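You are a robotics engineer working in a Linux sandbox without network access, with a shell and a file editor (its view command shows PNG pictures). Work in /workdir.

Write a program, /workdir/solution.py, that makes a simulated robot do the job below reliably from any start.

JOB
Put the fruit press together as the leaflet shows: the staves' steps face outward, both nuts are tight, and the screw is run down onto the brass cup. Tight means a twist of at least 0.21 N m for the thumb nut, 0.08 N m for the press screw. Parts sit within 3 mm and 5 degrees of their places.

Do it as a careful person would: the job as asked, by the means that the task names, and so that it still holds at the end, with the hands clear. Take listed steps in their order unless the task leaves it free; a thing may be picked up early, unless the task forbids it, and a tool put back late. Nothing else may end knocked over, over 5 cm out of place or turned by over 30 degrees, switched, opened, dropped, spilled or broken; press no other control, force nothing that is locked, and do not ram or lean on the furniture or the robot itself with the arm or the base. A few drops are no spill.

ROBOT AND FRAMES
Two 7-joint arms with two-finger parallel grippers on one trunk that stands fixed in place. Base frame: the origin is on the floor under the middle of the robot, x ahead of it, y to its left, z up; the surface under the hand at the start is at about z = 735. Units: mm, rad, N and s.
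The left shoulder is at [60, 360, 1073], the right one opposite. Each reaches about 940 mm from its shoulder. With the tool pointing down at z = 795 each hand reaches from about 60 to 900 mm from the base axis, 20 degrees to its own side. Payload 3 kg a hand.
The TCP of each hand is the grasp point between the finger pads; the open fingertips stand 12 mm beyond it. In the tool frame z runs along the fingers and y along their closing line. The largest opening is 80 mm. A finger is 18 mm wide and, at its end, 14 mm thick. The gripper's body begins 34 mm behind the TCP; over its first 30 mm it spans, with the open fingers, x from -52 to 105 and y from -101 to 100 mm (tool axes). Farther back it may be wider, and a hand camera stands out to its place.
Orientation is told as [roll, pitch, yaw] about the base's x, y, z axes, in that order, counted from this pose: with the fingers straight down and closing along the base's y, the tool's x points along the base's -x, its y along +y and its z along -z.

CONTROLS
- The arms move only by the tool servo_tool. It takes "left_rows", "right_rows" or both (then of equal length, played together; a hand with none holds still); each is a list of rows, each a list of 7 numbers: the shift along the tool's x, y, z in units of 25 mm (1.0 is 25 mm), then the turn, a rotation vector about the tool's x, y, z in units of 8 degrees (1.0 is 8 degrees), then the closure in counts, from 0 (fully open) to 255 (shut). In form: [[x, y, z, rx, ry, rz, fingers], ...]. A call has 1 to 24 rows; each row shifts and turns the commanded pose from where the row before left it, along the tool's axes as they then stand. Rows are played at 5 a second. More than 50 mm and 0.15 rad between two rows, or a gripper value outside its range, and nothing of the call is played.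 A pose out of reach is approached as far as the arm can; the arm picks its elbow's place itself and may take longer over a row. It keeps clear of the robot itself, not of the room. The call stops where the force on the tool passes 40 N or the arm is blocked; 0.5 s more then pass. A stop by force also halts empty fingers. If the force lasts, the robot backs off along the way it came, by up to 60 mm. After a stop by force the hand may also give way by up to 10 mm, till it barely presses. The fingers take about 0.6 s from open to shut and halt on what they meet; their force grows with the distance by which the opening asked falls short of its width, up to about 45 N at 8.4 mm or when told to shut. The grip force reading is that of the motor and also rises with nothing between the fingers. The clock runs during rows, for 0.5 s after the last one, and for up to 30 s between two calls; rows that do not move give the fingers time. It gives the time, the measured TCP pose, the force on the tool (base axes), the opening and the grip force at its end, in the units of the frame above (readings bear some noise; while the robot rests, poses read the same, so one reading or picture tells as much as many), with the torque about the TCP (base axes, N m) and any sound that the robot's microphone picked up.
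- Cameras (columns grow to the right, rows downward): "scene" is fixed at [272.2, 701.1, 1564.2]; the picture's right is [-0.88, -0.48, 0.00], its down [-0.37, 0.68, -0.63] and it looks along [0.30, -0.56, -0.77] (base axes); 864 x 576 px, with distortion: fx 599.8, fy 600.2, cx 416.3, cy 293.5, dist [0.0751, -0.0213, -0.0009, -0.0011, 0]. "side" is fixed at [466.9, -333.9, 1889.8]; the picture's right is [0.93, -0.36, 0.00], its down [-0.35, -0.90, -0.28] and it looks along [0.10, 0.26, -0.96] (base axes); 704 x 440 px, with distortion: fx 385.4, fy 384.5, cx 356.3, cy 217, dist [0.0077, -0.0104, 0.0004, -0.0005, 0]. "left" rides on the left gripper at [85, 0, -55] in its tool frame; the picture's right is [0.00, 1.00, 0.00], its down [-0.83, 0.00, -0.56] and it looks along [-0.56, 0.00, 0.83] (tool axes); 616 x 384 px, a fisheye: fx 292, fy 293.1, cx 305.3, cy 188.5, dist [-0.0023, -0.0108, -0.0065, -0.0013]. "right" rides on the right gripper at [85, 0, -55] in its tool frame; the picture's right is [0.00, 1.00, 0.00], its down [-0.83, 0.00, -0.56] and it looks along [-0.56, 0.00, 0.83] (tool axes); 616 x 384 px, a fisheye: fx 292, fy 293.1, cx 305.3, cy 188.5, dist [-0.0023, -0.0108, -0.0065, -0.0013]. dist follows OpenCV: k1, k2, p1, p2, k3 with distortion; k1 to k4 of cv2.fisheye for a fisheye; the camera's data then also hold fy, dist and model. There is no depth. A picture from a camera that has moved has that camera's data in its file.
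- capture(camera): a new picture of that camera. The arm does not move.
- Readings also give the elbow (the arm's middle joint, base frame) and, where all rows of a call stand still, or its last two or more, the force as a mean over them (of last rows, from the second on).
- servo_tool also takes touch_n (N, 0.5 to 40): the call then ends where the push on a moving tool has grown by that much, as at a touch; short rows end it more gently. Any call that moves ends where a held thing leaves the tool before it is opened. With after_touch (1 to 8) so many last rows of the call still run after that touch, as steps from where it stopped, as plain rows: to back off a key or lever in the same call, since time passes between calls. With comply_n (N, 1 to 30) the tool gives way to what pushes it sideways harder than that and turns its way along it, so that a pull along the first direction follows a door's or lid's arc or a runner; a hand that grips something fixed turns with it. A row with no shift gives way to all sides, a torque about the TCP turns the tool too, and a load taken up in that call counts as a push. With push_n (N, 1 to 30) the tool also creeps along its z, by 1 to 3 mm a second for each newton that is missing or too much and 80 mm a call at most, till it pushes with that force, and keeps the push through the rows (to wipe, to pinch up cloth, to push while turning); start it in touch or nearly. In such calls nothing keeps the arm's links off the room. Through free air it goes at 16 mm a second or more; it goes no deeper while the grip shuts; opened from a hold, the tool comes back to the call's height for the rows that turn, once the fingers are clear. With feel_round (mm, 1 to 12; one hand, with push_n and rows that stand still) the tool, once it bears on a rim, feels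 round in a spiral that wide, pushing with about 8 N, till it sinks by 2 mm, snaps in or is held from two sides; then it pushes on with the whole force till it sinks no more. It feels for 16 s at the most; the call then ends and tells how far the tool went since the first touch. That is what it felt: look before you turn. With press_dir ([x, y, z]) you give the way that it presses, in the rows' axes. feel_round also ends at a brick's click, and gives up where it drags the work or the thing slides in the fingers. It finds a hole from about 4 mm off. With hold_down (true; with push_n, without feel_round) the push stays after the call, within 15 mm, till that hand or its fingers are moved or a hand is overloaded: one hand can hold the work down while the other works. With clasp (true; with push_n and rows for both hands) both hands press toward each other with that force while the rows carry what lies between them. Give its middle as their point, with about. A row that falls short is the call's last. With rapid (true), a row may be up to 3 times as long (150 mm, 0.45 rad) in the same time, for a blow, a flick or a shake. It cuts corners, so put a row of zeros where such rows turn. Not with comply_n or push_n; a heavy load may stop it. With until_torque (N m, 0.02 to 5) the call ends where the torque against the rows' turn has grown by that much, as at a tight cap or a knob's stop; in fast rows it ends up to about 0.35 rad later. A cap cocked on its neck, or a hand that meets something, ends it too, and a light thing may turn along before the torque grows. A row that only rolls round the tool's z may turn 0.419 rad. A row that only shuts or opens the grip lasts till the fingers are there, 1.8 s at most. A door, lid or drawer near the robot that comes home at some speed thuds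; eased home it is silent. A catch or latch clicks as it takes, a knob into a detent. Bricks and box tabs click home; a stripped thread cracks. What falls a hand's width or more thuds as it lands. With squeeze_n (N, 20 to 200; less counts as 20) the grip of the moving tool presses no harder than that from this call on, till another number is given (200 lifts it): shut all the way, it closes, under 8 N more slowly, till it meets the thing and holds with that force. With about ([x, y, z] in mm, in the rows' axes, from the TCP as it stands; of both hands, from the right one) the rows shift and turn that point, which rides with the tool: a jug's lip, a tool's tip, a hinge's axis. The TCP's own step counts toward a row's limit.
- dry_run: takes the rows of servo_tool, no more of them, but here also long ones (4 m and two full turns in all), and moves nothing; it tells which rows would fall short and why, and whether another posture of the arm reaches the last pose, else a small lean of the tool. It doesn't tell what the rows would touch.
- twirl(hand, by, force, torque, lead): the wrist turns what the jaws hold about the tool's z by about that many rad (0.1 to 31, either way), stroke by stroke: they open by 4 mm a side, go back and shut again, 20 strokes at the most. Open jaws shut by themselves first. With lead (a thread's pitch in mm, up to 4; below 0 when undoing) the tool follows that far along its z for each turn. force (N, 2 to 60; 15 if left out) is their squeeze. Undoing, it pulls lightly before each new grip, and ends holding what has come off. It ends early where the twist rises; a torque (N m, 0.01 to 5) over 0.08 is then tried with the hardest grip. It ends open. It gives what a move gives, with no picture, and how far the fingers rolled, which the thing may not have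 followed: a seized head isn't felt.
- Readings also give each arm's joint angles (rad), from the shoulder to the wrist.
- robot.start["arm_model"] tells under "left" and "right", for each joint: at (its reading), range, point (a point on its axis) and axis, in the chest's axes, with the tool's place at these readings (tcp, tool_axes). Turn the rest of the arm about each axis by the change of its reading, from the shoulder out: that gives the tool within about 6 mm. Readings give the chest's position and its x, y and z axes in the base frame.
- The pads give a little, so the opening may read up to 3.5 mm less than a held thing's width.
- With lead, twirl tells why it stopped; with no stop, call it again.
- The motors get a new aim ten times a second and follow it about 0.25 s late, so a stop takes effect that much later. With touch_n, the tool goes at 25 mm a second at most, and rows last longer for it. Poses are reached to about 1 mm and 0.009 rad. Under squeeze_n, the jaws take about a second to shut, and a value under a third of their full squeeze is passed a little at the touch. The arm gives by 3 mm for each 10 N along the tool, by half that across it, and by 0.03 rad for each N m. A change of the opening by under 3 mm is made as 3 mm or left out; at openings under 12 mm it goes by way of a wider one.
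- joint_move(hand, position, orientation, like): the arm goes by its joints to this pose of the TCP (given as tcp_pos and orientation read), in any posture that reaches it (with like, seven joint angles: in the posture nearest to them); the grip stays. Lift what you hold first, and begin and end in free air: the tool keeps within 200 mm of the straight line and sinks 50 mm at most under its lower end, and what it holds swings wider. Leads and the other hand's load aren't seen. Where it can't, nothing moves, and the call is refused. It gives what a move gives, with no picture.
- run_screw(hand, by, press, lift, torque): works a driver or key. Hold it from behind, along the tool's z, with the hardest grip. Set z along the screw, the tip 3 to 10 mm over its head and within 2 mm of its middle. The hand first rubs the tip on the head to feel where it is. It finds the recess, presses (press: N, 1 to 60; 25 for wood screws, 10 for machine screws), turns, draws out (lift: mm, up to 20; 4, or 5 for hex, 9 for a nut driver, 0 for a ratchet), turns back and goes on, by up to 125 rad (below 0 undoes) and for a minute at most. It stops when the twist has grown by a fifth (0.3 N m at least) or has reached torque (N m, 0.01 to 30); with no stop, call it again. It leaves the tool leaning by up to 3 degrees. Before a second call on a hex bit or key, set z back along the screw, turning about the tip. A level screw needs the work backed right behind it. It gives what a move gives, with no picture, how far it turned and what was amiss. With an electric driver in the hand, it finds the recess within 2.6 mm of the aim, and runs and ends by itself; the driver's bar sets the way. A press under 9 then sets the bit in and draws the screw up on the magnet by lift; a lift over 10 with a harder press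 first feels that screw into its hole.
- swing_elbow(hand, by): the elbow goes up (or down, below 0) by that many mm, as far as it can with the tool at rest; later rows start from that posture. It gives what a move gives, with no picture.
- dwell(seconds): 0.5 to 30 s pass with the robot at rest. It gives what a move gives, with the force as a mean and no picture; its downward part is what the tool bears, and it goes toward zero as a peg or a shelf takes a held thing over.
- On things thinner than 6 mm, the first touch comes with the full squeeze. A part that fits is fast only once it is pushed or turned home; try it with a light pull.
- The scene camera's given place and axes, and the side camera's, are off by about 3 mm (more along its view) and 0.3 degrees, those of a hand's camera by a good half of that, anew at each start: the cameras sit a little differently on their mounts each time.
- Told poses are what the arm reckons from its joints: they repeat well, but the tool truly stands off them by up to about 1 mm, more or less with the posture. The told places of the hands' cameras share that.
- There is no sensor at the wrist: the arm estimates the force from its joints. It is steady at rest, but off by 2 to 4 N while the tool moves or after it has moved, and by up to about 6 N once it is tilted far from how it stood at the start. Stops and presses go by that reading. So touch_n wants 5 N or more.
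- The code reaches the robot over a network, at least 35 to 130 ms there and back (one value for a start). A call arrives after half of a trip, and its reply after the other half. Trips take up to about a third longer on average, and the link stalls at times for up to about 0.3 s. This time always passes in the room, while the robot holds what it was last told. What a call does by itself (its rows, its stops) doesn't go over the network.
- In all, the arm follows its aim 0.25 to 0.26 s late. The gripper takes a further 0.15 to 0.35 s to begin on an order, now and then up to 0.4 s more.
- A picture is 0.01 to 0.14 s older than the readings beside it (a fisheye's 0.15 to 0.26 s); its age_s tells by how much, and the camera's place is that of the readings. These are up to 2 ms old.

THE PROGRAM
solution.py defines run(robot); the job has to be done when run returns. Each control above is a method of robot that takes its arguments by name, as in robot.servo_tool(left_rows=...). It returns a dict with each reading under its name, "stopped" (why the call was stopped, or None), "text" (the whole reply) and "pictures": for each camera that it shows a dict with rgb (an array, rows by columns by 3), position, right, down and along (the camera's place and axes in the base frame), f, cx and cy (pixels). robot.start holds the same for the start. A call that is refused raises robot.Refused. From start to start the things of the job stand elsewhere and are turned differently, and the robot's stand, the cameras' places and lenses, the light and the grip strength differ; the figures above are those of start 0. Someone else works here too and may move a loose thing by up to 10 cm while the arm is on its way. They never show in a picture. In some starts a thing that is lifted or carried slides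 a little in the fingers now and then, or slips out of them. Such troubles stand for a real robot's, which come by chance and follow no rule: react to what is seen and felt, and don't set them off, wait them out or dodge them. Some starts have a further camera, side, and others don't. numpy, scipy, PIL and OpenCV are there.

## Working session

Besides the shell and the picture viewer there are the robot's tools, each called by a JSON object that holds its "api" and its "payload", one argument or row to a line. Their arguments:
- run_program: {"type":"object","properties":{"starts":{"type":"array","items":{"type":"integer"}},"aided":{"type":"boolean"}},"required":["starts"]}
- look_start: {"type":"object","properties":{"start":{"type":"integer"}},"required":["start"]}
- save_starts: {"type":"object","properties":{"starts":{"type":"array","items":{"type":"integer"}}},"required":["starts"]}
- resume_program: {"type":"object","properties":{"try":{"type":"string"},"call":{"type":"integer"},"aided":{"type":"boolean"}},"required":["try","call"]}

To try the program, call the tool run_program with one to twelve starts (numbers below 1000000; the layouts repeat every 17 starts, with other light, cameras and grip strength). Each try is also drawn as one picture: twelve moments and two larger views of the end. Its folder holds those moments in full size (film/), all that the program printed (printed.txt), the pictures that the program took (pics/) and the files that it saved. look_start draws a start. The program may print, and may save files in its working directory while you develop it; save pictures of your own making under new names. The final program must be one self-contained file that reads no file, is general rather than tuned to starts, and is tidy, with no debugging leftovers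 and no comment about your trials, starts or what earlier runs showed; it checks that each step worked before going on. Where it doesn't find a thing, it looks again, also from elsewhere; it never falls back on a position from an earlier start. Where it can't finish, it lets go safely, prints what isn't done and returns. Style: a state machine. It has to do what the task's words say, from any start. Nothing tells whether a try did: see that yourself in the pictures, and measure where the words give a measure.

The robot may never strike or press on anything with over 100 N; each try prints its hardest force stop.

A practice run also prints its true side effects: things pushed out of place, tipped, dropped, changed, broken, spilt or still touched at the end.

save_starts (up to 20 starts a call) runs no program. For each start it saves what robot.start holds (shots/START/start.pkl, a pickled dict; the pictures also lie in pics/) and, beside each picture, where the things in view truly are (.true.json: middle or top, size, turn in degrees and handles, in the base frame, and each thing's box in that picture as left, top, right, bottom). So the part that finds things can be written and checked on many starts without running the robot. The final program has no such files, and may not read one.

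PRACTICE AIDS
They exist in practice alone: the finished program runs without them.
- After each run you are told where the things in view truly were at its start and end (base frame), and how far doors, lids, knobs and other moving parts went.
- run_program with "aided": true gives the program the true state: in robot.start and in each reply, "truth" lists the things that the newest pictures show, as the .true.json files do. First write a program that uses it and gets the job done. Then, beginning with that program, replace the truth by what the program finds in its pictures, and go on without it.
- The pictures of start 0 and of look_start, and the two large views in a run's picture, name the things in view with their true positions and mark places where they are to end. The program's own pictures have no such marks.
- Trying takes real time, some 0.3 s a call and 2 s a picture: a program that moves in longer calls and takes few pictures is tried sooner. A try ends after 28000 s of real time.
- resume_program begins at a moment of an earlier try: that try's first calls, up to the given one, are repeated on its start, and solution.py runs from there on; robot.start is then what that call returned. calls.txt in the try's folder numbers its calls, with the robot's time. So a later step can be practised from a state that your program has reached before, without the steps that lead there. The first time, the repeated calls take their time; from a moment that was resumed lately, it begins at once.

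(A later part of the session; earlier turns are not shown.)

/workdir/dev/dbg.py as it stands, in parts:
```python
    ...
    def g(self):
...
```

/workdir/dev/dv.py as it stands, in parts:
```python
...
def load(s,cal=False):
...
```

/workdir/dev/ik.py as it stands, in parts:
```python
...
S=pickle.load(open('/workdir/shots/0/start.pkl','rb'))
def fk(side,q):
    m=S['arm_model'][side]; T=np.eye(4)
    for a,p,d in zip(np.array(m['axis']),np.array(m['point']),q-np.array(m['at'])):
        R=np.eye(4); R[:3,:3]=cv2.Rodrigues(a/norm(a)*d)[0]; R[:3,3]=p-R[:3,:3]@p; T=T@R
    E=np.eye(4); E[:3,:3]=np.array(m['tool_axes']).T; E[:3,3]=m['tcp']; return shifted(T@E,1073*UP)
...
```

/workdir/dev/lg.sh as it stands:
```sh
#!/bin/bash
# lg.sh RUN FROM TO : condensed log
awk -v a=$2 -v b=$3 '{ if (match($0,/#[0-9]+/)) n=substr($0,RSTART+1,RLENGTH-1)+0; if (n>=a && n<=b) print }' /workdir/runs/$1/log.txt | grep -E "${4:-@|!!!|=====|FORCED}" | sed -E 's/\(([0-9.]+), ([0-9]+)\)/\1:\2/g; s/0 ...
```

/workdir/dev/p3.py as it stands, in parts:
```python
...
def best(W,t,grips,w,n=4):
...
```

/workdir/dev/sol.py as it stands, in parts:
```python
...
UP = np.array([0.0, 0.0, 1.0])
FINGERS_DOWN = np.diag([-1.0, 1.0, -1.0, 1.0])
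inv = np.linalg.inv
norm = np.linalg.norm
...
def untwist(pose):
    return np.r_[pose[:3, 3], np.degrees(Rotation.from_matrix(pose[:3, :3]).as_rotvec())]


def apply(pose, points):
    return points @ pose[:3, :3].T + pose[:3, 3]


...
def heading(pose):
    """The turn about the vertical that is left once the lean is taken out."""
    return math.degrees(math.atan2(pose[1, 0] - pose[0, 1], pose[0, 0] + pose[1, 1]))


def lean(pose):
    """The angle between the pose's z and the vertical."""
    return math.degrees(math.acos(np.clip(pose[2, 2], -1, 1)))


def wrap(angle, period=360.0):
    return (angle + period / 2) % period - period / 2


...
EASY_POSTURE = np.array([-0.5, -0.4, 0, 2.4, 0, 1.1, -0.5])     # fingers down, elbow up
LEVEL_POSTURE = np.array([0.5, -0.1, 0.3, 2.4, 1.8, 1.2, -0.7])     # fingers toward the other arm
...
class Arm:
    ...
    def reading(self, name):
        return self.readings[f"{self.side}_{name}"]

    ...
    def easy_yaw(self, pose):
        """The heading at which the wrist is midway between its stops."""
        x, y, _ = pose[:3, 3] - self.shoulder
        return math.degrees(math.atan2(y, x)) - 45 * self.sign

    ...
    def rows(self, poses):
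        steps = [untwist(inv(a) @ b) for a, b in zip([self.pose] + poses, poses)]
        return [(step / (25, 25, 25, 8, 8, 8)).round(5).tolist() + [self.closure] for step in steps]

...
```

View /workdir/out/a.png

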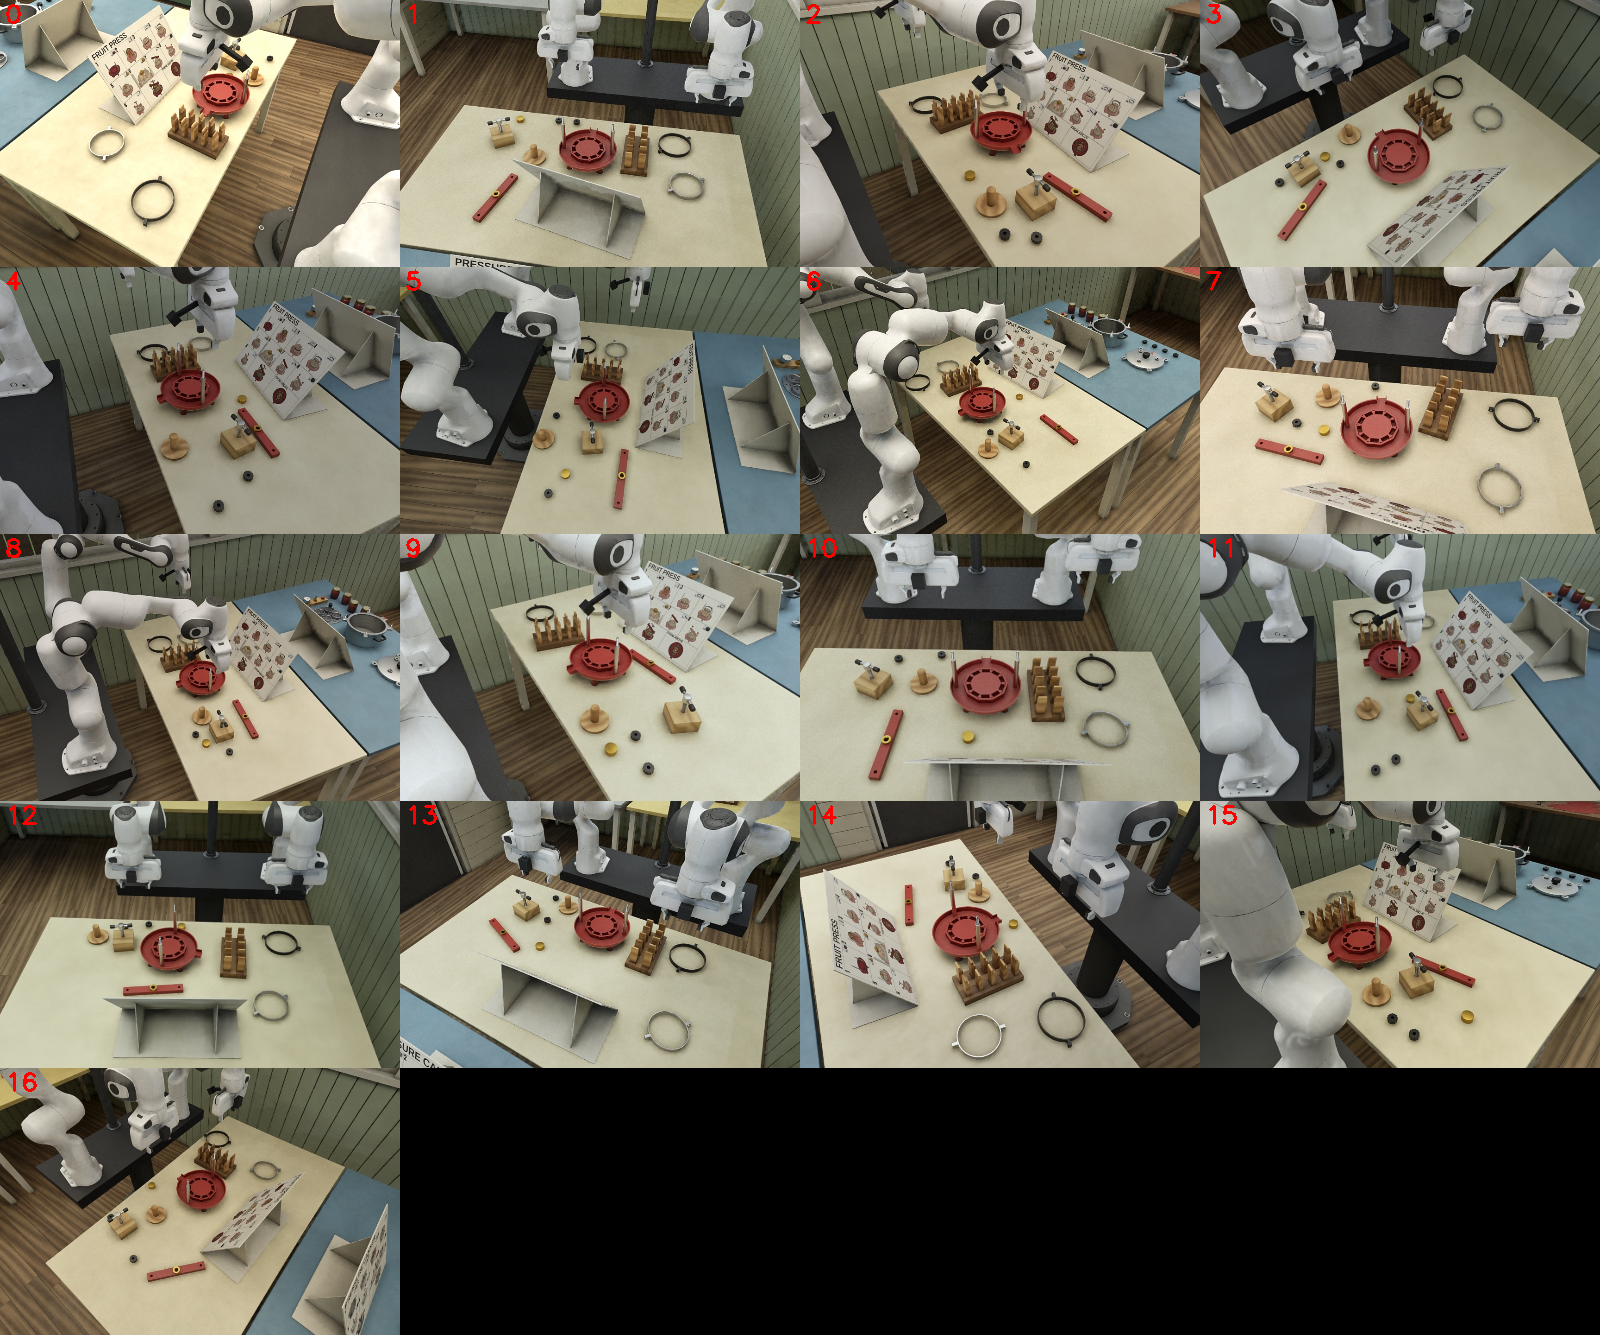

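```bash
cd /workdir; python3 - <<'E'
import cv2,numpy as np,json
outs=[]
for k in (1,10,12,7,5,4):
    d=json.load(open(f'shots/{k}/pics/000_scene.json')); im=cv2.imread(f'shots/{k}/pics/000_scene.png')
    if k==1: print(d)
    R=np.array([d['right'],d['down'],d['along']]); p=np.array(d['position']); K=np.array([[d['f'],0,d['cx']],[0,d.get('fy',d['f']),d['cy']],[0,0,1]])
    for y in range(600,1101,100):
        P=np.array([[x,y,0] for x in range(-2000,1500,20)],float); C=(P-p)@R.T; C=C[(C[:,2]>300)&(np.abs(C[:,:2]/C[:,2:]).max(1)<.9)]
        if len(C)<2: continue
        u=cv2.projectPoints(C,np.zeros(3),np.zeros(3),K,np.array(d['dist'],float))[0][:,0]
        cv2.polylines(im,[u.astype(np.int32)],False,{600:(0,0,255),700:(0,255,255),800:(0,255,0),900:(255,255,0),1000:(255,0,0),1100:(255,0,255)}[y],1)
    cv2.putText(im,str(k),(5,22),0,.8,(0,0,255),2); outs.append(cv2.resize(im,(800,533)))
cv2.imwrite('out/a.png',np.vstack([np.hstack(outs[i:i+2]) for i in range(0,6,2)]))
E
```

```text
{'position': [1675.7, 2.0, 1797.9], 'right': [-0.1631, 0.9866, 0.0], 'down': [0.6542, 0.1082, -0.7485], 'along': [-0.7385, -0.1221, -0.6631], 'f': 777.3, 'cx': 416.3, 'cy': 293.5, 'fy': 777.8, 'dist': [0.0751, -0.0213, -0.0009, -0.0011, 0], 'model': 'radial', 'age_s': 0.088}
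```

View /workdir/out/a.png

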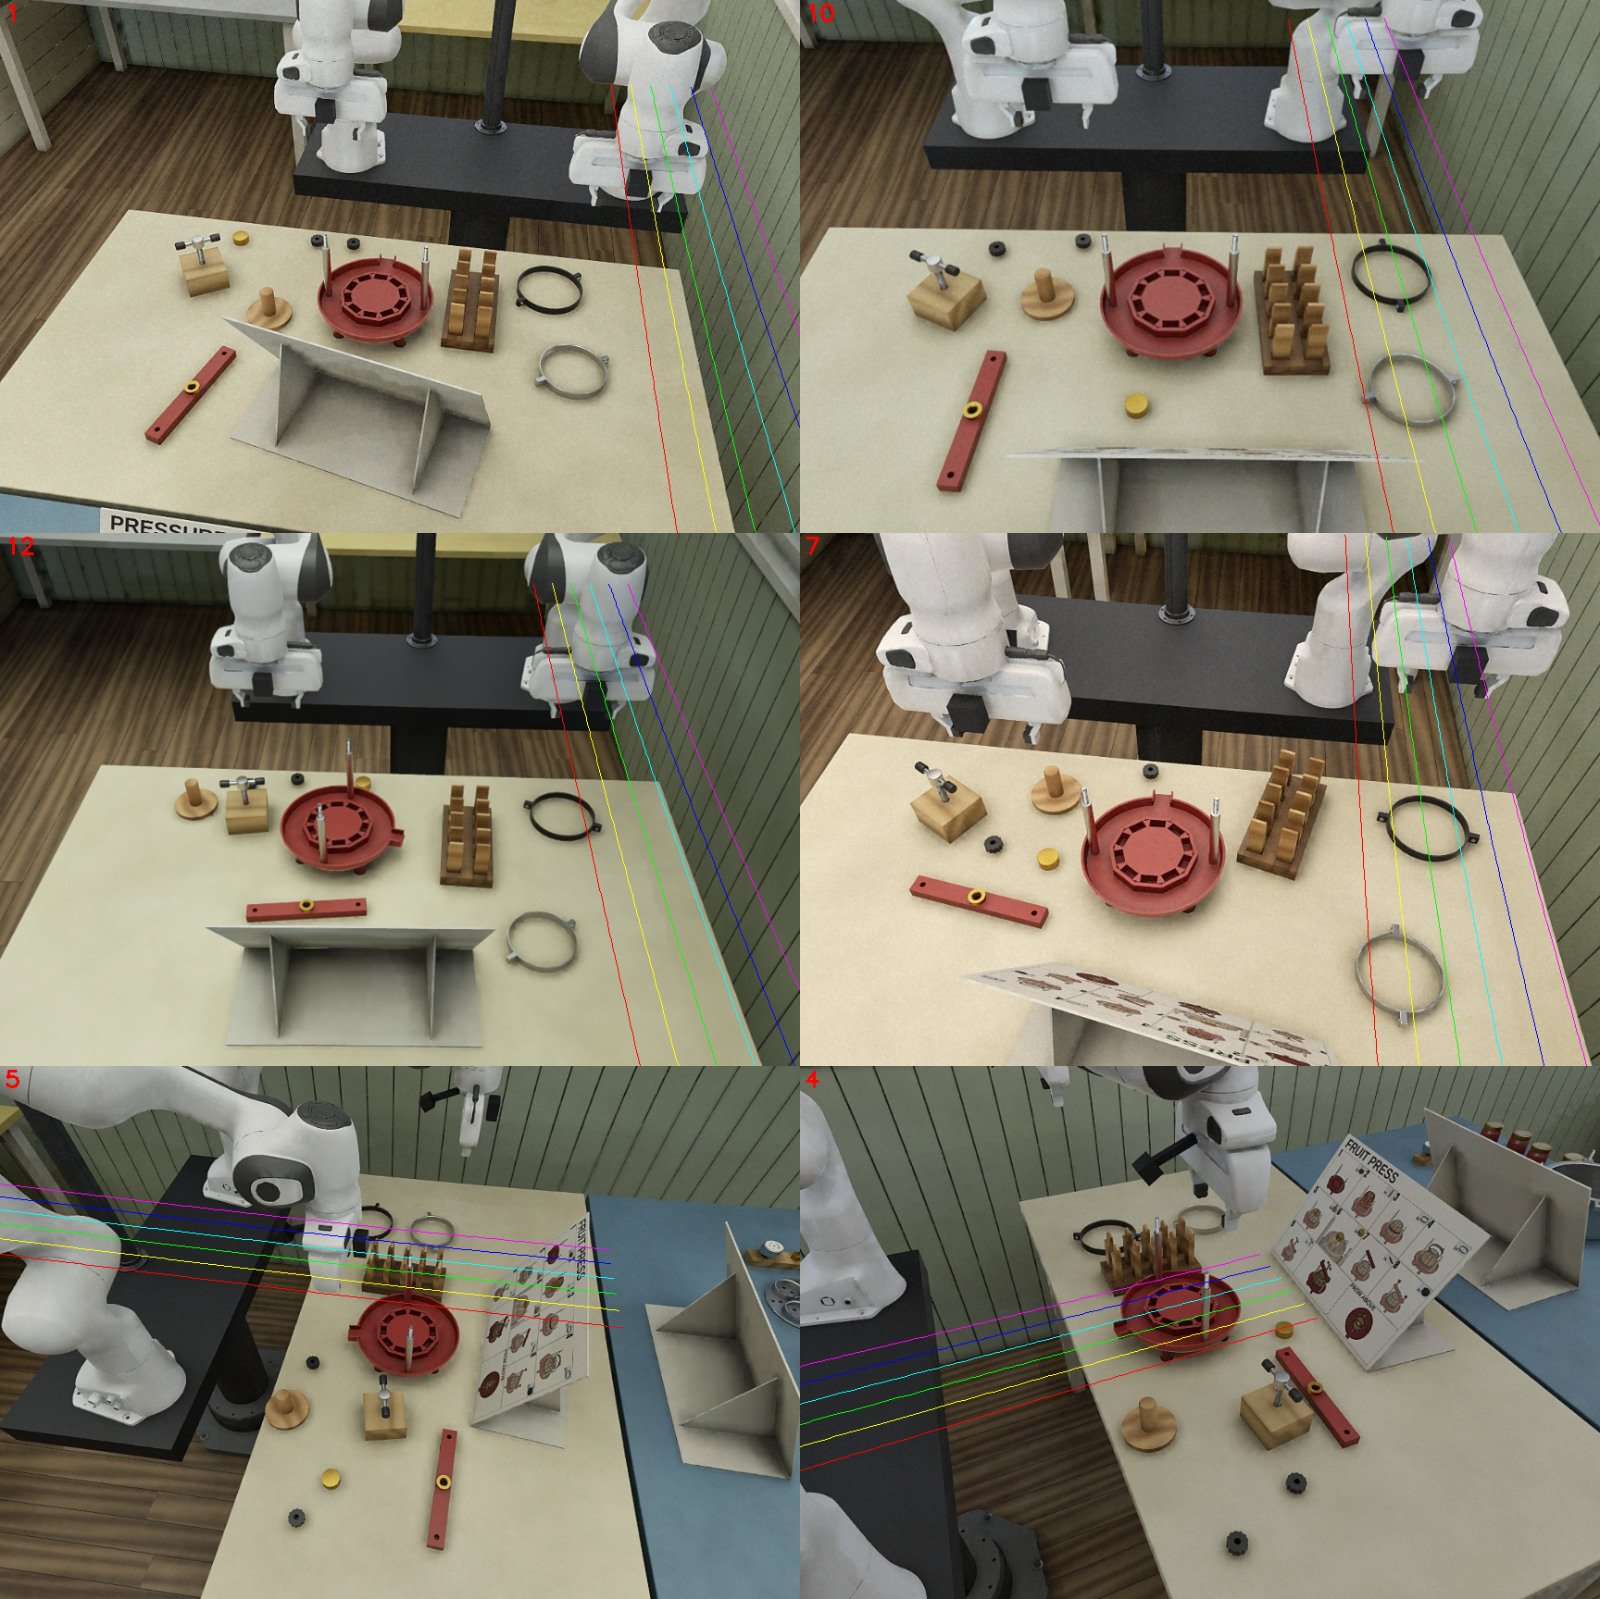

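```bash
cd /workdir/dev; cat > el.py <<'E'
from ev import *
import io,zlib,re
class Any:
    def __init__(s,*a,**k): pass
def load(blob):
    d={k:v for k,v in vars(sol).items() if isinstance(v,type)}
    class U(pickle.Unpickler):
        def persistent_load(self,k): return d.get(k)
    return U(io.BytesIO(zlib.decompress(blob))).load()
for run in sorted(glob.glob('/workdir/runs/%s_*'%sys.argv[1])):
    R=pickle.load(open(run+'/events.pkl','rb')); rows=[]
    base=[p for n,p in R['things'] if n=='base'][0]
    for n,name,blob in R.get('checks',[]):
        rd=load(blob)['arms'][0].readings
        rows.append((n,name,*[ (rd[s+'_elbow'],rd[s+'_tcp_pos'],np.degrees(rd[s+'_joint angles'])) for s in ('left','right')]))
    if not rows: continue
    l=max(rows,key=lambda r:r[2][0][1]); r=min(rows,key=lambda r:r[3][0][1])
    print(run[14:],'base y %.0f'%base[1,3],'| L',l[0],l[1],np.round(l[2][0]),np.round(l[2][1]),'| R',r[0],r[1],np.round(r[3][0]),np.round(r[3][1]))
E
python3 el.py '02[0-2]'; grep -n "swing_elbow" *.py ../runs/*/calls.txt | head -5; grep -n " l .*q3" ../runs/022_start49/log.txt | cut -c1-150 | head -20;  grep -n " r .*q3" ../runs/022_start50/log.txt | cut -c1-150 | head
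```

```text
020_start18 base y -189 | L 84 GRASP [ -28.  353. 1387.] [ 401.  560. 1130.] | R 226 RELEASE [ 305. -439. 1273.] [ 677. -220.  877.]
020_start27 base y 68 | L 178 CARRY [ 338.  363. 1245.] [620. 462. 750.] | R 254 GRASP [ 237. -367. 1348.] [ 488. -264.  794.]
020_start29 base y -170 | L 203 GRASP [ 374.  372. 1162.] [845. 291. 796.] | R 22 CHOOSE [ -52. -401. 1377.] [ 399. -560. 1130.]
021_start36 base y -66 | L 191 GRASP [ 355.  415. 1203.] [773. 273. 795.] | R 238 CARRY [ 326. -473. 1226.] [ 701. -451.  752.]
021_start37 base y -6 | L 216 CARRY [ 360.  383. 1199.] [744. 498. 750.] | R 278 CARRY [ 279. -410. 1310.] [ 540. -414.  751.]
021_start38 base y 4 | L 194 CARRY [ 355.  408. 1205.] [765. 368. 751.] | R 254 CARRY [ 278. -407. 1312.] [ 530. -452.  749.]
021_start40 base y -96 | L 210 GRASP [ 357.  374. 1209.] [744. 263. 795.] | R 273 CARRY [ 281. -452. 1294.] [ 564. -510.  750.]
021_start42 base y -151 | L 258 GRASP [ -49.  395. 1379.] [ 401.  559. 1130.] | R 301 CARRY [ 283. -478. 1280.] [ 575. -579.  751.]
021_start43 base y -20 | L 259 GRASP [ 341.  426. 1226.] [771. 385. 795.] | R 341 CARRY [ 262. -437. 1318.] [ 502. -448.  749.]
022_start35 base y -189 | L 257 CARRY [ 332.  355. 1253.] [679. 272. 751.] | R 295 CARRY [ 251. -435. 1327.] [ 442. -542.  750.]
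022_start39 base y -162 | L 0 SURVEY [ 103.  335. 1396.] [ 508.  130. 1046.] | R 332 CARRY [ 255. -450. 1320.] [ 448. -586.  749.]
022_start41 base y 60 | L 96 GRASP [  57.  386. 1399.] [383. 319. 885.] | R 138 SEARCH [ 187. -385. 1373.] [ 625. -430. 1109.]
022_start44 base y 69 | L 271 GRASP [ -47.  392. 1380.] [ 400.  560. 1131.] | R 287 GRASP [ 237. -372. 1347.] [ 487. -263.  794.]
022_start45 base y 8 | L 156 CHOOSE [  95.  388. 1396.] [ 505.  284. 1016.] | R 286 CARRY [ 332. -437. 1237.] [ 686. -341.  754.]
022_start46 base y -170 | L 213 CARRY [ 381.  373. 1130.] [845. 291. 752.] | R 22 CHOOSE [ -52. -400. 1377.] [ 400. -560. 1130.]
022_start47 base y -48 | L 0 SURVEY [ 171.  344. 1380.] [ 631.  267. 1066.] | R 58 GRASP [ -52. -402. 1377.] [ 399. -560. 1129.]
022_start48 base y -94 | L 216 GRASP [ 323.  442. 1249.] [694. 268. 795.] | R 321 CARRY [ 279. -462. 1293.] [ 552. -558.  749.]
022_start49 base y -50 | L 0 SURVEY [  33.  354. 1398.] [ 475.  199. 1092.] | R 314 CARRY [ 189. -460. 1356.] [ 283. -529.  751.]
022_start50 base y -86 | L 216 GRASP [ 329.  349. 1258.] [698. 212. 795.] | R 286 CARRY [ 303. -416. 1284.] [ 587. -522.  749.]
022_start51 base y -121 | L 214 GRASP [ 362.  430. 1174.] [813. 349. 794.] | R 264 GRASP [ 345. -452. 1204.] [ 770. -449.  797.]
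022_start53 base y -65 | L 219 GRASP [ 355.  415. 1203.] [773. 274. 795.] | R 273 CARRY [ 331. -454. 1230.] [ 703. -451.  752.]
529:  #385 t902 l twirl by=31 lead=1.25 torque=0.3 [448.0 -148.0 942.6 -270.4 -0.2 -0.3] F[1.7 0.4 1.4] Tz -0.02 w 48.3 q3 56 fingers rolled: 18.85|st
530:  #386 t963 l twirl by=31 lead=1.25 torque=0.3 [447.9 -148.1 940.5 -270.7 -0.3 0.4] F[0.0 -0.2 1.0] Tz -0.14 w 47.9 q3 56 fingers rolled: 15.708|s
468:  #332 t778 r 9  [263.2 -420.8 1014.9 -16.8 0.1 10.4] F[0.0 -0.8 0.1] Tz 0.23 w 79.9 q3 -132 
469:  #334 t780 r 10  [271.7 -460.4 1015.2 42.8 -0.1 9.9] F[-1.2 -1.1 -0.6] Tz 0.07 w 79.9 q3 -139 
470:  #336 t785 r 17  [291.1 -394.7 1014.8 -77.0 0.0 9.8] F[0.1 -0.4 1.1] Tz 0.02 w 79.9 q3 -130 
475:  #338 t789 r 15  [357.5 -449.6 794.2 5.5 0.2 0.2] F[-0.5 -0.9 -0.3] Tz -0.03 w 47.0 q3 -76 
478:  #341 t792 r 12 touch_n=8 [358.7 -450.8 749.4 5.0 -0.2 -0.1] F[-1.6 -1.3 -0.5] Tz -0.1 w 47.0 q3 -66 
480:  #343 t795 r 1  [358.6 -450.7 748.5 5.0 -0.2 -0.1] F[-1.1 -1.2 0.1] Tz -0.1 w 31.1 q3 -66 
482:  #344 t796 r 4  [358.2 -450.8 772.6 5.0 -0.2 -0.1] F[-0.2 -0.2 -1.1] Tz 0.05 w 31.1 q3 -71 
483:  #345 t800 r 19  [589.7 12.5 972.0 92.0 -0.1 -0.2] F[0.7 -0.4 -1.3] Tz -0.06 w 31.1 q3 -82 
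485:  #347 t802 r 2  [582.0 4.2 971.5 92.0 -0.1 -0.1] F[-0.4 -0.4 -0.6] Tz 0.14 w 31.1 q3 -83 
489:  #349 t804 r 7 touch_n=10 [589.3 12.6 957.9 92.5 -0.1 -0.1] F[0.7 -0.5 0.3] Tz 0.07 w 31.1 q3 -81 
```

```bash
cd /workdir/dev; python3 - <<'E'
import sys; sys.argv=['','none']
from el import *
seen=set()
for run in sorted(glob.glob('/workdir/runs/027_*')):
    R=pickle.load(open(run+'/events.pkl','rb'))
    tab=None
    for n,name,blob in R['checks']:
        D=load(blob); rd=D['arms'][0].readings; tab=D['table']
        for s,sg in (('left',1),('right',-1)):
            e=rd[s+'_elbow']; key=(run,s,round(e[1]/30))
            if sg*e[1]>470 and key not in seen:
                seen.add(key); print(run[-6:],n,name,s,np.round(e),np.round(rd[s+'_tcp_pos']),np.degrees(rd[s+'_joint angles']).round())
    print(run[-6:],tab.ravel())
E
cd ..; dev/lg.sh 027_start2 100 420 "!!!|=====|FORCED|HUNT" 130 | head -40
```

```text
start0 [ 420.  1117.5 -720.   547.5]
start1 234 CHOOSE right [ 298. -481. 1262.] [514. -94. 893.] [ -45.   50.   78.  127.  -61.   60. -111.]
start1 304 RECOVER left [ 154.  603. 1269.] [516. 372. 828.] [-85.  45.  62. 147. -59.  16. -33.]
start1 332 TAKE_OVER right [ 125. -550. 1330.] [ 507. -136. 1249.] [  89.  -44.  -57.  124.    3.   59. -148.]
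start1 [ 372.5 1115.  -720.   447.5]
start2 177 TAKE_OVER left [ 105.  614. 1273.] [ 492.  167. 1222.] [  84.  -59.  -59.  138.    1.   45. -156.]
start2 295 TAKE_OVER left [  40.  484. 1374.] [ 493.  150. 1233.] [ 57. -32. -38. 133.  38.  55. -89.]
start2 [ 372.5 1117.5 -697.5  597.5]
start3 [ 422.5 1117.5 -647.5  645. ]
start4 148 GRASP left [ 220.  476. 1333.] [510. 550. 795.] [ -43.   23.   17.  138.  -19.   21. -202.]
start4 151 CARRY left [ 241.  505. 1303.] [508. 549. 750.] [ -45.   31.   17.  136.  -31.   16. -192.]
start4 159 TAKE_OVER right [ 126. -550. 1330.] [ 507. -135. 1250.] [  89.  -44.  -57.  123.    3.   59. -148.]
start4 [ 417.5 1117.5 -647.5  647.5]
start5 312 TAKE_OVER left [  37.  478. 1377.] [ 495.  163. 1231.] [ 54. -32. -37. 132.  36.  58. -89.]
start5 [ 322.5 1065.  -720.   497.5]
start6 [ 420.  1117.5 -697.5  597.5]
start7 [ 320.  1070.  -597.5  697.5]
    @102 HUNT3 stave r0.60 [583 94 784] true[0 0 0] lean 21 [-0.4 -0.0 0.9] [0.60 0.48 0.25 0.25 0.40 0.47 0.21 0.20]
===== stave left grip [-3.0 -1.0 96.9 90.0 0.0 -10.0] () seat [-0 -56 45 -0 -0 -90]
===== stave left grip [-3.0 4.5 96.9 90.0 -0.0 10.0] () seat [-53 -17 45 -0 -0 -162]
===== stave left grip [-3.0 1.0 96.9 90.0 -0.0 10.0] () seat [0 56 45 0 0 90]
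  FORCED DROP stave 138
  !!! the stave has slipped out of the fingers
    @151 HUNT4 stave r0.55 [672 -9 805] true[-0 -0 0] lean 90 [1.0 -0.0 -0.0] [0.55 0.35 0.18 0.21 0.50 0.45 0.17 0.18]
    @161 HUNT3 stave r0.56 [673 -9 805] true[-1 0 -0] lean 90 [1.0 0.0 -0.0] [0.56 0.32 0.17 0.17 0.49 0.42 0.17 0.16]
===== stave right grip [4.5 0.0 22.9 0.0 0.0 115.2] ('stave', 2, 0) seat [666 40 806 75 -65 75]
===== stave left grip [-3.0 -4.5 96.9 90.0 0.0 -10.0] () seat [-53 17 45 0 0 162]
===== stave right grip [-3.0 0.0 95.5 -90.0 0.0 0.0] () seat [-33 -45 45 -0 -0 -126]
===== stave right grip [-3.0 0.0 95.5 -90.0 0.0 0.0] () seat [33 45 45 0 0 54]
  FORCED DROP stave 129
  !!! the stave has slipped out of the fingers
    @245 HUNT4 stave r0.69 [495 -70 749] true[-1 0 -1] lean 90 [0.0 1.0 0.0] [0.69 0.58 0.31 0.31 0.54 0.55 0.32 0.32]
    @253 HUNT3 stave r0.68 [494 -70 748] true[-0 0 -0] lean 90 [-0.0 1.0 -0.0] [0.68 0.48 0.25 0.24 0.52 0.52 0.26 0.25]
===== stave right grip [0.0 4.9 69.0 90.0 0.0 78.1] ('stave', 9, -18) seat [521 -28 748 88 -25 -25]
  !!! the stave has slipped out of the fingers
    @270 HUNT4 stave r0.72 [457 -104 749] true[-0 1 -1] lean 90 [0.0 1.0 0.0] [0.72 0.61 0.32 0.29 0.59 0.58 0.35 0.32]
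    @278 HUNT3 stave r0.64 [457 -104 748] true[-0 1 -0] lean 90 [-0.0 1.0 -0.0] [0.64 0.45 0.21 0.19 0.49 0.48 0.24 0.24]
===== stave right grip [-0.0 5.0 40.0 90.0 0.0 90.1] ('stave', 1, 0) seat [496 -73 748 84 -40 -41]
===== stave left grip [-3.0 1.0 96.9 -90.0 -0.0 -10.0] () seat [33 45 45 0 0 54]
===== stave left grip [-3.0 2.1 97.9 -90.0 0.0 -20.0] () seat [53 17 45 0 0 18]
===== stave right grip [-3.0 -4.5 96.9 90.0 0.0 -10.0] () seat [53 -17 45 0 0 -18]
  !!! the stave is not where it was
    @356 HUNT4 stave r0.66 [585 81 762] true[-0 1 -1] lean 67 [-0.9 -0.1 0.4] [0.66 0.62 0.26 0.21 0.52 0.59 0.22 0.23]
    @368 HUNT3 stave r0.62 [585 82 761] true[0 -0 -0] lean 66 [-0.9 -0.1 0.4] [0.62 0.54 0.17 0.20 0.46 0.49 0.18 0.23]
===== stave left grip [-4.0 0.0 42.9 -180.0 0.0 53.9] ('stave', 0, 0) seat [595 38 741 -60 43 86]
  !!! the other hand can't take the stave
    @389 HUNT3 stave r0.62 [655 507 742] true[0 0 -0] lean 90 [-1.0 -0.0 -0.0] [0.62 0.53 0.00 0.10 0.47 0.47 0.04 0.04]
===== stave left grip [-7.5 0.0 40.0 -180.0 0.0 90.1] ('stave', 0, 0) seat [696 478 742 -107 34 107]
  !!! the other hand can't take the stave
    @409 HUNT3 stave r0.59 [655 501 742] true[0 -1 -0] lean 90 [-1.0 -0.0 -0.0] [0.59 0.54 0.18 0.20 0.47 0.47 0.18 0.07]
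===== stave left grip [-7.5 -0.0 40.0 -180.0 -0.0 90.0] ('stave', 0, 0) seat [695 472 742 -107 34 107]
```

```bash
cd /workdir/dev; cat > el2.py <<'E'
import sys; sys.argv=['','none']
from el import *
from ik import fk,S
from scipy.optimize import least_squares
def elbow(side,q):
    m=S['arm_model'][side]; T=np.eye(4)
    for a,p,d in list(zip(np.array(m['axis']),np.array(m['point']),q-np.array(m['at'])))[:3]:
        R=np.eye(4); R[:3,:3]=cv2.Rodrigues(a/norm(a)*d)[0]; R[:3,3]=p-R[:3,:3]@p; T=T@R
    return apply(T,np.array(m['point'][3]))+1073*UP
def near(side,goal,like,w=np.ones(7)):
    r=np.array(S['arm_model'][side]['range']); best=None; rng=np.random.default_rng(0)
    for k in range(6):
        q0=np.clip(like+rng.normal(0,.6,7)*(k>0),r[:,0]+.01,r[:,1]-.01)
        s=least_squares(lambda q:np.r_[untwist(inv(goal)@fk(side,q))*[1,1,1,5,5,5],(q-like)*w*2],q0,bounds=(r[:,0],r[:,1]),max_nfev=60)
        if best is None or s.cost<best.cost: best=s
    return best.x
if __name__=='__main__':
  for run in sorted(glob.glob('/workdir/runs/027_*')):
    R=pickle.load(open(run+'/events.pkl','rb'))
    for n,name,blob in R['checks']:
        if name!='TAKE_OVER': continue
        D=load(blob); a=D['arms'][0]; g=a.pose; q=np.array(a.reading('joint angles'))
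        like=EASY_POSTURE+(LEVEL_POSTURE-EASY_POSTURE)*lean(g@FINGERS_DOWN)/90
        wound=wrap(heading(g@FINGERS_DOWN)-a.easy_yaw(g)); q2=near('left',g,like,np.r_[np.ones(6),.01])
        print(run[-6:],n,'lean %.0f wound %.0f'%(lean(g@FINGERS_DOWN),wound),np.degrees(q).round(),round(a.reading('elbow')[1]),'| free7',np.degrees(q2).round(),elbow('left',q2)[1].round())
E
python3 el2.py
```

```text
start1 332 lean 45 wound -6 [ 56.  -9. -26. 131.  52.  47. -92.] 359 | free7 [  9.  -8.  19. 130.  58.  52. -96.] 328.0
start2 177 lean 58 wound -113 [  84.  -59.  -59.  138.    1.   45. -156.] 614 | free7 [   2.  -24.    2.  133.   62.   74. -198.] 359.0
start2 295 lean 55 wound -21 [ 57. -32. -38. 133.  38.  55. -89.] 484 | free7 [   3.  -24.    5.  130.   60.   72. -103.] 356.0
start2 540 lean 45 wound 15 [ 35.  -8.  -5. 131.  56.  49. -74.] 346 | free7 [  9.  -9.  19. 131.  59.  52. -76.] 329.0
start3 314 lean 45 wound -16 [  58.   -8.  -28.  130.   52.   47. -102.] 356 | free7 [   9.   -7.   19.  129.   58.   52. -106.] 328.0
start4 159 lean 45 wound -6 [ 57.  -8. -27. 131.  52.  47. -93.] 358 | free7 [  9.  -8.  19. 130.  58.  51. -96.] 328.0
start4 287 lean 41 wound -5 [ 47.  -7. -16. 129.  49.  47. -89.] 348 | free7 [  9.  -8.  21. 129.  54.  51. -92.] 326.0
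start5 312 lean 52 wound -22 [ 54. -32. -37. 132.  36.  58. -89.] 478 | free7 [   2.  -23.    4.  130.   57.   74. -102.] 355.0
start7 107 lean 45 wound -17 [ 46. -21. -28. 122.  37.  68. -82.] 420 | free7 [  2. -18.   8. 121.  49.  76. -91.] 349.0
```

```bash
cd /workdir; dev/lg.sh 027_start1 316 900 "!!!|=====|FORCED|HUNT" 130 | head -24; echo; dev/lg.sh 027_start0 40 75 "!!!|=====|FORCED|HUNT" 150 | head
```

```text
    @316 HUNT3 stave r0.67 [532 358 742] true[0 1 0] lean 90 [1.0 -0.0 0.0] [0.67 0.39 0.00 0.19 0.52 0.49 0.00 0.20]
===== stave left grip [7.5 0.0 40.0 -180.0 0.0 -89.9] ('stave', 0, 0) seat [557 315 741 -47 -81 -47]
===== stave right grip [-3.0 -2.1 97.9 -90.0 -0.0 20.0] () seat [-53 17 45 0 0 162]
  !!! the stave did not go in
  !!! the stave did not go in
  !!! the stave did not go in
  !!! the stave did not go in
===== stave right grip [-3.0 4.5 96.9 -90.0 -0.0 -10.0] () seat [53 17 45 0 0 18]
===== stave right grip [-3.0 1.4 97.9 -90.0 -0.0 20.0] () seat [-53 17 45 0 0 162]
  !!! the stave did not go in
  !!! the stave did not go in
  !!! the stave did not go in
  !!! the stave did not go in
===== stave right grip [-3.0 -5.6 97.9 -90.0 -0.0 20.0] () seat [-53 17 45 0 0 162]
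  !!! the stave did not go in
  !!! the stave did not go in
  !!! the stave did not go in
  !!! the stave did not go in
===== stave right grip [-3.0 -1.0 96.9 -90.0 0.0 10.0] () seat [-53 17 45 0 0 162]
  !!! the stave did not go in
  !!! the stave did not go in
  !!! the stave did not go in
  !!! the stave did not go in

  FORCED DROP stave 133
  !!! the stave has slipped out of the fingers
    @50 HUNT4 stave r0.54 [549 287 747] true[0 2 -5] lean 105 [-0.9 0.2 -0.3] [0.54 0.00 0.00 0.00 0.00 0.00 0.24 0.24]
    @58 HUNT3 stave r0.36 [551 292 748] true[-2 -3 -6] lean 94 [1.0 0.3 -0.1] [0.36 0.32 0.25 0.22 0.33 0.35 0.27 0.22]
===== stave left grip [-3.0 -1.0 96.9 90.0 0.0 -10.0] () seat [0 56 45 0 0 90]
```

```bash
cd /workdir; dev/lg.sh 027_start1 30 300 "!!!|=====|FORCED|HUNT" 130 | head -40; cat dev/hg.py | head -30; cat dev/hb2.py
```

```text
===== stave left grip [-3.0 -1.0 96.9 90.0 0.0 -10.0] () seat [33 -45 45 0 0 -54]
  FORCED DROP stave 175
  !!! the stave has slipped out of the fingers
    @50 HUNT4 stave r0.62 [596 -100 803] true[0 0 1] lean 88 [-1.0 0.1 0.0] [0.62 0.60 0.35 0.36 0.51 0.48 0.29 0.31]
    @59 HUNT3 stave r0.54 [596 -101 803] true[0 1 1] lean 88 [-1.0 0.0 0.0] [0.54 0.51 0.26 0.28 0.40 0.43 0.24 0.24]
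===== stave left grip [-3.0 -2.1 97.9 90.0 -0.0 -20.0] () seat [33 -45 45 0 0 -54]
===== stave left grip [-3.0 4.5 96.9 90.0 -0.0 10.0] () seat [-53 -17 45 -0 -0 -162]
===== stave right grip [-3.0 0.0 95.5 -90.0 0.0 0.0] () seat [-33 -45 45 -0 -0 -126]
  FORCED DROP stave 152
  !!! the stave has slipped out of the fingers
    @112 HUNT4 stave r0.63 [539 -179 794] true[-0 0 -0] lean 90 [-0.7 -0.7 0.0] [0.63 0.54 0.35 0.33 0.53 0.45 0.32 0.32]
    @121 HUNT3 stave r0.45 [539 -179 793] true[-0 0 1] lean 91 [-0.7 -0.7 -0.0] [0.45 0.41 0.23 0.17 0.38 0.35 0.22 0.18]
===== stave right grip [-3.0 1.0 96.9 -90.0 -0.0 -10.0] () seat [-33 -45 45 -0 -0 -126]
===== stave right grip [-3.0 -4.5 96.9 -90.0 0.0 10.0] () seat [53 -17 45 0 0 -18]
===== stave right grip [-3.0 -4.5 96.9 -90.0 0.0 10.0] () seat [-53 17 45 0 0 162]
  FORCED DROP stave 212
  !!! the stave has slipped out of the fingers
    @170 HUNT4 stave r0.58 [642 -143 810] true[-1 0 1] lean 90 [-0.1 -1.0 -0.0] [0.58 0.44 0.40 0.36 0.48 0.42 0.35 0.31]
    @179 HUNT3 stave r0.50 [641 -143 811] true[0 -0 0] lean 90 [0.0 -1.0 0.0] [0.50 0.39 0.23 0.21 0.39 0.39 0.19 0.23]
===== stave right grip [-9.2 0.0 21.1 -180.0 -0.0 112.9] ('stave', 2, 34) seat [615 -54 802 84 55 -86]
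  !!! the stave is not where it was
    @193 HUNT4 stave r0.65 [591 -103 804] true[-0 0 -0] lean 104 [-0.2 1.0 -0.2] [0.65 0.55 0.27 0.30 0.50 0.51 0.35 0.36]
    @202 HUNT3 stave r0.51 [591 -103 803] true[-0 0 1] lean 104 [-0.2 1.0 -0.2] [0.51 0.45 0.18 0.23 0.41 0.40 0.25 0.24]
===== stave right grip [-0.0 7.8 33.7 90.0 -0.0 129.0] ('stave', 1, 48) seat [609 -58 815 104 -11 -22]
  !!! the fingers did not close on the stave
===== stave right grip [0.0 5.8 5.3 90.0 0.0 129.2] ('stave', 7, 0) seat [607 -58 816 104 -11 -22]
  !!! the stave is not where it was
    @221 HUNT4 stave r0.71 [515 -95 741] true[-1 -0 1] lean 89 [1.0 -0.0 0.0] [0.71 0.53 0.00 0.00 0.64 0.59 0.00 0.00]
    @230 HUNT3 stave r0.63 [514 -95 742] true[-0 -0 -0] lean 90 [1.0 -0.0 0.0] [0.63 0.46 0.08 0.28 0.54 0.52 0.00 0.24]
===== stave right grip [-0.0 -4.5 7.9 -90.0 -0.0 114.7] ('stave', 7, -48) seat [660 -97 810 -22 -115 115]
  !!! the fingers did not close on the stave
===== stave right grip [0.0 -6.8 6.8 -90.0 -0.0 115.2] ('stave', 7, -48) seat [660 -97 810 -23 -115 115]
  !!! the stave is not where it was
    @248 HUNT4 stave r0.40 [638 -152 824] true[-1 -3 -13] lean 108 [-0.1 -0.9 -0.3] [0.40 0.36 0.25 0.28 0.31 0.36 0.25 0.27]
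    @257 HUNT3 stave r0.47 [638 -155 811] true[-1 0 0] lean 90 [0.0 -1.0 -0.0] [0.47 0.34 0.21 0.19 0.35 0.34 0.20 0.15]
===== stave right grip [9.1 0.0 82.2 -180.0 0.0 -64.9] ('stave', 10, -48) seat [556 -68 742 26 -87 26]
  !!! the fingers did not close on the stave
===== stave left grip [9.8 -0.0 80.2 0.0 0.0 77.3] ('stave', 10, -48) seat [555 -67 740 26 -87 26]
  !!! the stave is not where it was
    @277 HUNT4 stave r0.71 [528 -103 741] true[1 0 1] lean 88 [1.0 0.0 0.0] [0.71 0.54 0.26 0.17 0.65 0.56 0.13 0.36]
from ev import *
def hunt_case(r,n):
    R=Run(r); e=[e for e in R.at(n) if e.get('hunt')][0]
    V=[R.view(k) for k in e['n']]; known=[Thing(k,SHAPES[k],p) for k,p in e['things']]
    tab=Chart([R.view(k) for k in sorted(R.pic)[:8]]).table()
    region=e.get('region')
    if region is None: region=np.array([(m-220,m+220) for m in R.looks[n]['pose'][:2,3]]).clip(*tab.T[...,None])
    t=Thing(e['name'],SHAPES[e['name']],e['after']); return R,e,V,known,t,Hunt(t,V,region,known)
if __name__=='__main__':
    rows=[]
    for a in sys.argv[1:]:
        r,n=a.split('@'); R,e,V,known,t,H=hunt_case(r,int(n)); col=H.solids[0].colour
        rows.append(np.hstack([v.image[:,:,::-1].astype(np.uint8)[:,100:516] for v in V[:4]]))
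        rows.append(np.hstack([cv2.cvtColor(((H.gains[V.index(v)][0]+.3)*220).clip(0,255).astype(np.uint8),cv2.COLOR_GRAY2BGR)[:,100:516] for v in V[:4]]))
    w=max(r.shape[1] for r in rows)
    cv2.imwrite('/workdir/out/a.png',np.vstack([np.pad(r,((0,0),(0,w-r.shape[1]),(0,0))) for r in rows]))
from hb import *
for i,c in enumerate(bench()):
    if i%2!=int(sys.argv[1]): continue
    t=Thing(c['name'],SHAPES[c['name']],c['pose']); t0=time.process_time(); r=Hunt(t,c['views'],c['region'],c['known']).run([]); m=apply(t.pose,t.shape.middle)
    print(c['tag'],c['name'],'t%.0f'%(time.process_time()-t0),'r %.2f'%r,'off %.0f'%norm(m-c['mid']),m.round(0),'lean %.0f'%lean(t.pose),flush=True)
```

```bash
cd /workdir; sed -n 95,220p src/3_vision.py
```

```text
        pixels = self.view.project(apply(self.view.to_camera(self.thing), self.points))
        return ((pixels - self.pixels) * self.normals).sum(axis=1)

    def slopes(self, body, axes):
        """Change of the offsets with each of the body's six moves that is named."""
        pose, before = body.pose, self.offsets()
        columns = []
        for step in np.eye(6)[axes] * 0.05:
            body.pose = pose @ twist(step)
            columns.append((self.offsets() - before) / 0.05)
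        body.pose = pose
        return np.array(columns).T

    def peaks(self):
        c = self.contrast
        is_peak = (c[:, 1:-1] >= c[:, 2:]) & (c[:, 1:-1] > c[:, :-2])
        return np.pad(is_peak * np.clip((c[:, 1:-1] - 3) / 12, 0, 1), ((0, 0), (1, 1)))

    def rating(self, blur):
        """For each edge and offset, how near a clear edge of the picture is."""
        span = np.arange(-int(2 * blur / self.STEP), int(2 * blur / self.STEP) + 1)
        peaks = np.pad(self.peaks(), ((0, 0), (len(span) // 2,) * 2))
        width = self.contrast.shape[1]
        return np.max([peaks[:, i:i + width] * math.exp(-(k * self.STEP / blur) ** 2)
                       for i, k in enumerate(span)], axis=0)

    def matches(self, reach):
        """Offset and strength of the picture's best edge near each of the model's."""
        grid = (np.arange(self.contrast.shape[1]) - self.middle) * self.STEP
        near = np.exp(-((grid - self.offsets()[:, None]) / reach) ** 2)
        peaks = self.peaks()
        best = np.argmax(peaks * near * self.contrast ** 0.3, axis=1)
        best = np.clip(best, 1, len(grid) - 2)
        rows = np.arange(len(best))
        a, b, c = (self.contrast[rows, best + k] for k in (-1, 0, 1))
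        fine = np.clip(0.5 * (a - c) / np.minimum(a - 2 * b + c, -1e-6), -1, 1)
        return grid[best] + fine * self.STEP, peaks[rows, best] * (near[rows, best] > 0.1)


def sight(pairs, others, slack):
    sightings = [Sighting(view, thing, others, slack) for view, thing in pairs]
    return [s for s in sightings if len(s.points) >= 6]


def search(sightings, body, spread):
    """Move the body, within the spread of its six moves, to where the edges match best."""
    spread = np.asarray(spread, float)
    axes = spread > 0
    slopes = [s.slopes(body, axes) for s in sightings]
    random = np.random.default_rng(0)
    best = np.zeros((1, axes.sum()))
    for share, blur, count in ((1, 2.5, 2500), (0.25, 1.6, 1200), (0.08, 1.0, 600)):
        tries = best[random.integers(len(best), size=count)]
        tries = np.vstack([best, tries + random.uniform(-share, share, tries.shape)])
        score = -0.02 * sum(len(s.points) for s in sightings) * (tries ** 2).mean(axis=1)
        for s, slope in zip(sightings, slopes):
            rating = s.rating(blur)
            index = np.rint((tries * spread[axes]) @ slope.T / s.STEP).astype(int) + s.middle
            index = np.clip(index, 0, rating.shape[1] - 1)
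            score += rating[np.arange(len(rating)), index].sum(axis=1)
        best = tries[np.argsort(-score)[:12]]
    move = np.zeros(6)
    move[axes] = best[0] * spread[axes]
    body.pose = body.pose @ twist(move)


def adjust(sightings, priors):
    """Robust least squares on the edges. Priors: {body: (pose, its six uncertainties)}.

    Returns the share of the edges that the pictures show where they should be.
    """
    axes = {body: np.asarray(sigma) > 0 for body, (_, sigma) in priors.items()}
    ends = np.cumsum([a.sum() for a in axes.values()])
    columns = {body: slice(end - axes[body].sum(), end) for body, end in zip(axes, ends)}
    stiffness = np.concatenate([np.asarray(sigma, float)[axes[body]] ** -2
                                for body, (_, sigma) in priors.items()])
    blocks = []
    for s in sightings:
        blocks.append(np.zeros((len(s.points), ends[-1])))
        for body in {s.thing, s.view, s.view.mount} & set(priors):
            blocks[-1][:, columns[body]] = s.slopes(body, axes[body])
    jacobian = np.vstack(blocks)
    for reach in (2.5, 1.8, 1.3, 1.0, 1.0):
        found, strength = np.hstack([s.matches(reach) for s in sightings])
        error = np.concatenate([s.offsets() for s in sightings]) - found
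        drift = np.concatenate([untwist(inv(pose) @ body.pose)[axes[body]]
                                for body, (pose, _) in priors.items()])
        step = np.zeros(ends[-1])
        for _ in range(4):
            weight = strength / (1 + ((error + jacobian @ step) / (0.4 * reach)) ** 2) / 0.7 ** 2
            step = -np.linalg.solve((jacobian.T * weight) @ jacobian + np.diag(stiffness),
                                    jacobian.T @ (weight * error) + stiffness * drift)
        for body in priors:
            move = np.zeros(6)
            move[axes[body]] = step[columns[body]]
            body.pose = body.pose @ twist(move)
    return float(np.mean(strength * np.exp(-(error + jacobian @ step) ** 2)))


def measure(thing, views, spread, others=(), sigma=None):
    """Fit the thing's pose to the views; returns how well it matches, 0 to 1."""
    spread = np.asarray(spread, float)
    pairs = [(view, thing) for view in views]
    prior = thing.pose, spread if sigma is None else sigma
    size = max(norm(s.pose[:3, 3]) + norm(s.half) for s in thing.shape.solids)
    sightings = sight(pairs, others, norm(spread[:3]) + math.radians(spread[3:].max()) * size)
    if sightings:
        search(sightings, thing, spread)
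        sightings = sight(pairs, others, 2)
    return adjust(sightings, {thing: prior}) if sightings else 0.0


def calibrate(mount, views, base=None):
    """Fit the camera's mount to the finger pads in its views, and to the base if given."""
    pairs = [(view, view.fingers) for view in views]
    priors = {mount: (CAMERA, (2, 2, 2.5, 0.15, 0.15, 0.15))}
    if base is None:
        search(sight(pairs, [], 8), mount, (6, 6, 7, 0, 0, 0))
    else:
        measure(base, views, (4, 4, 4, 0, 0, 3))
        pairs += [(view, base) for view in views]
        priors[base] = base.pose, (9, 9, 9, 0, 0, 9)
        priors.update({view: (view.pose, (0.3, 0.3, 0.3, 0.06, 0.06, 0.06)) for view in views})
    return [adjust(sight(pairs, [], 2), priors) for _ in range(2)][-1]
```

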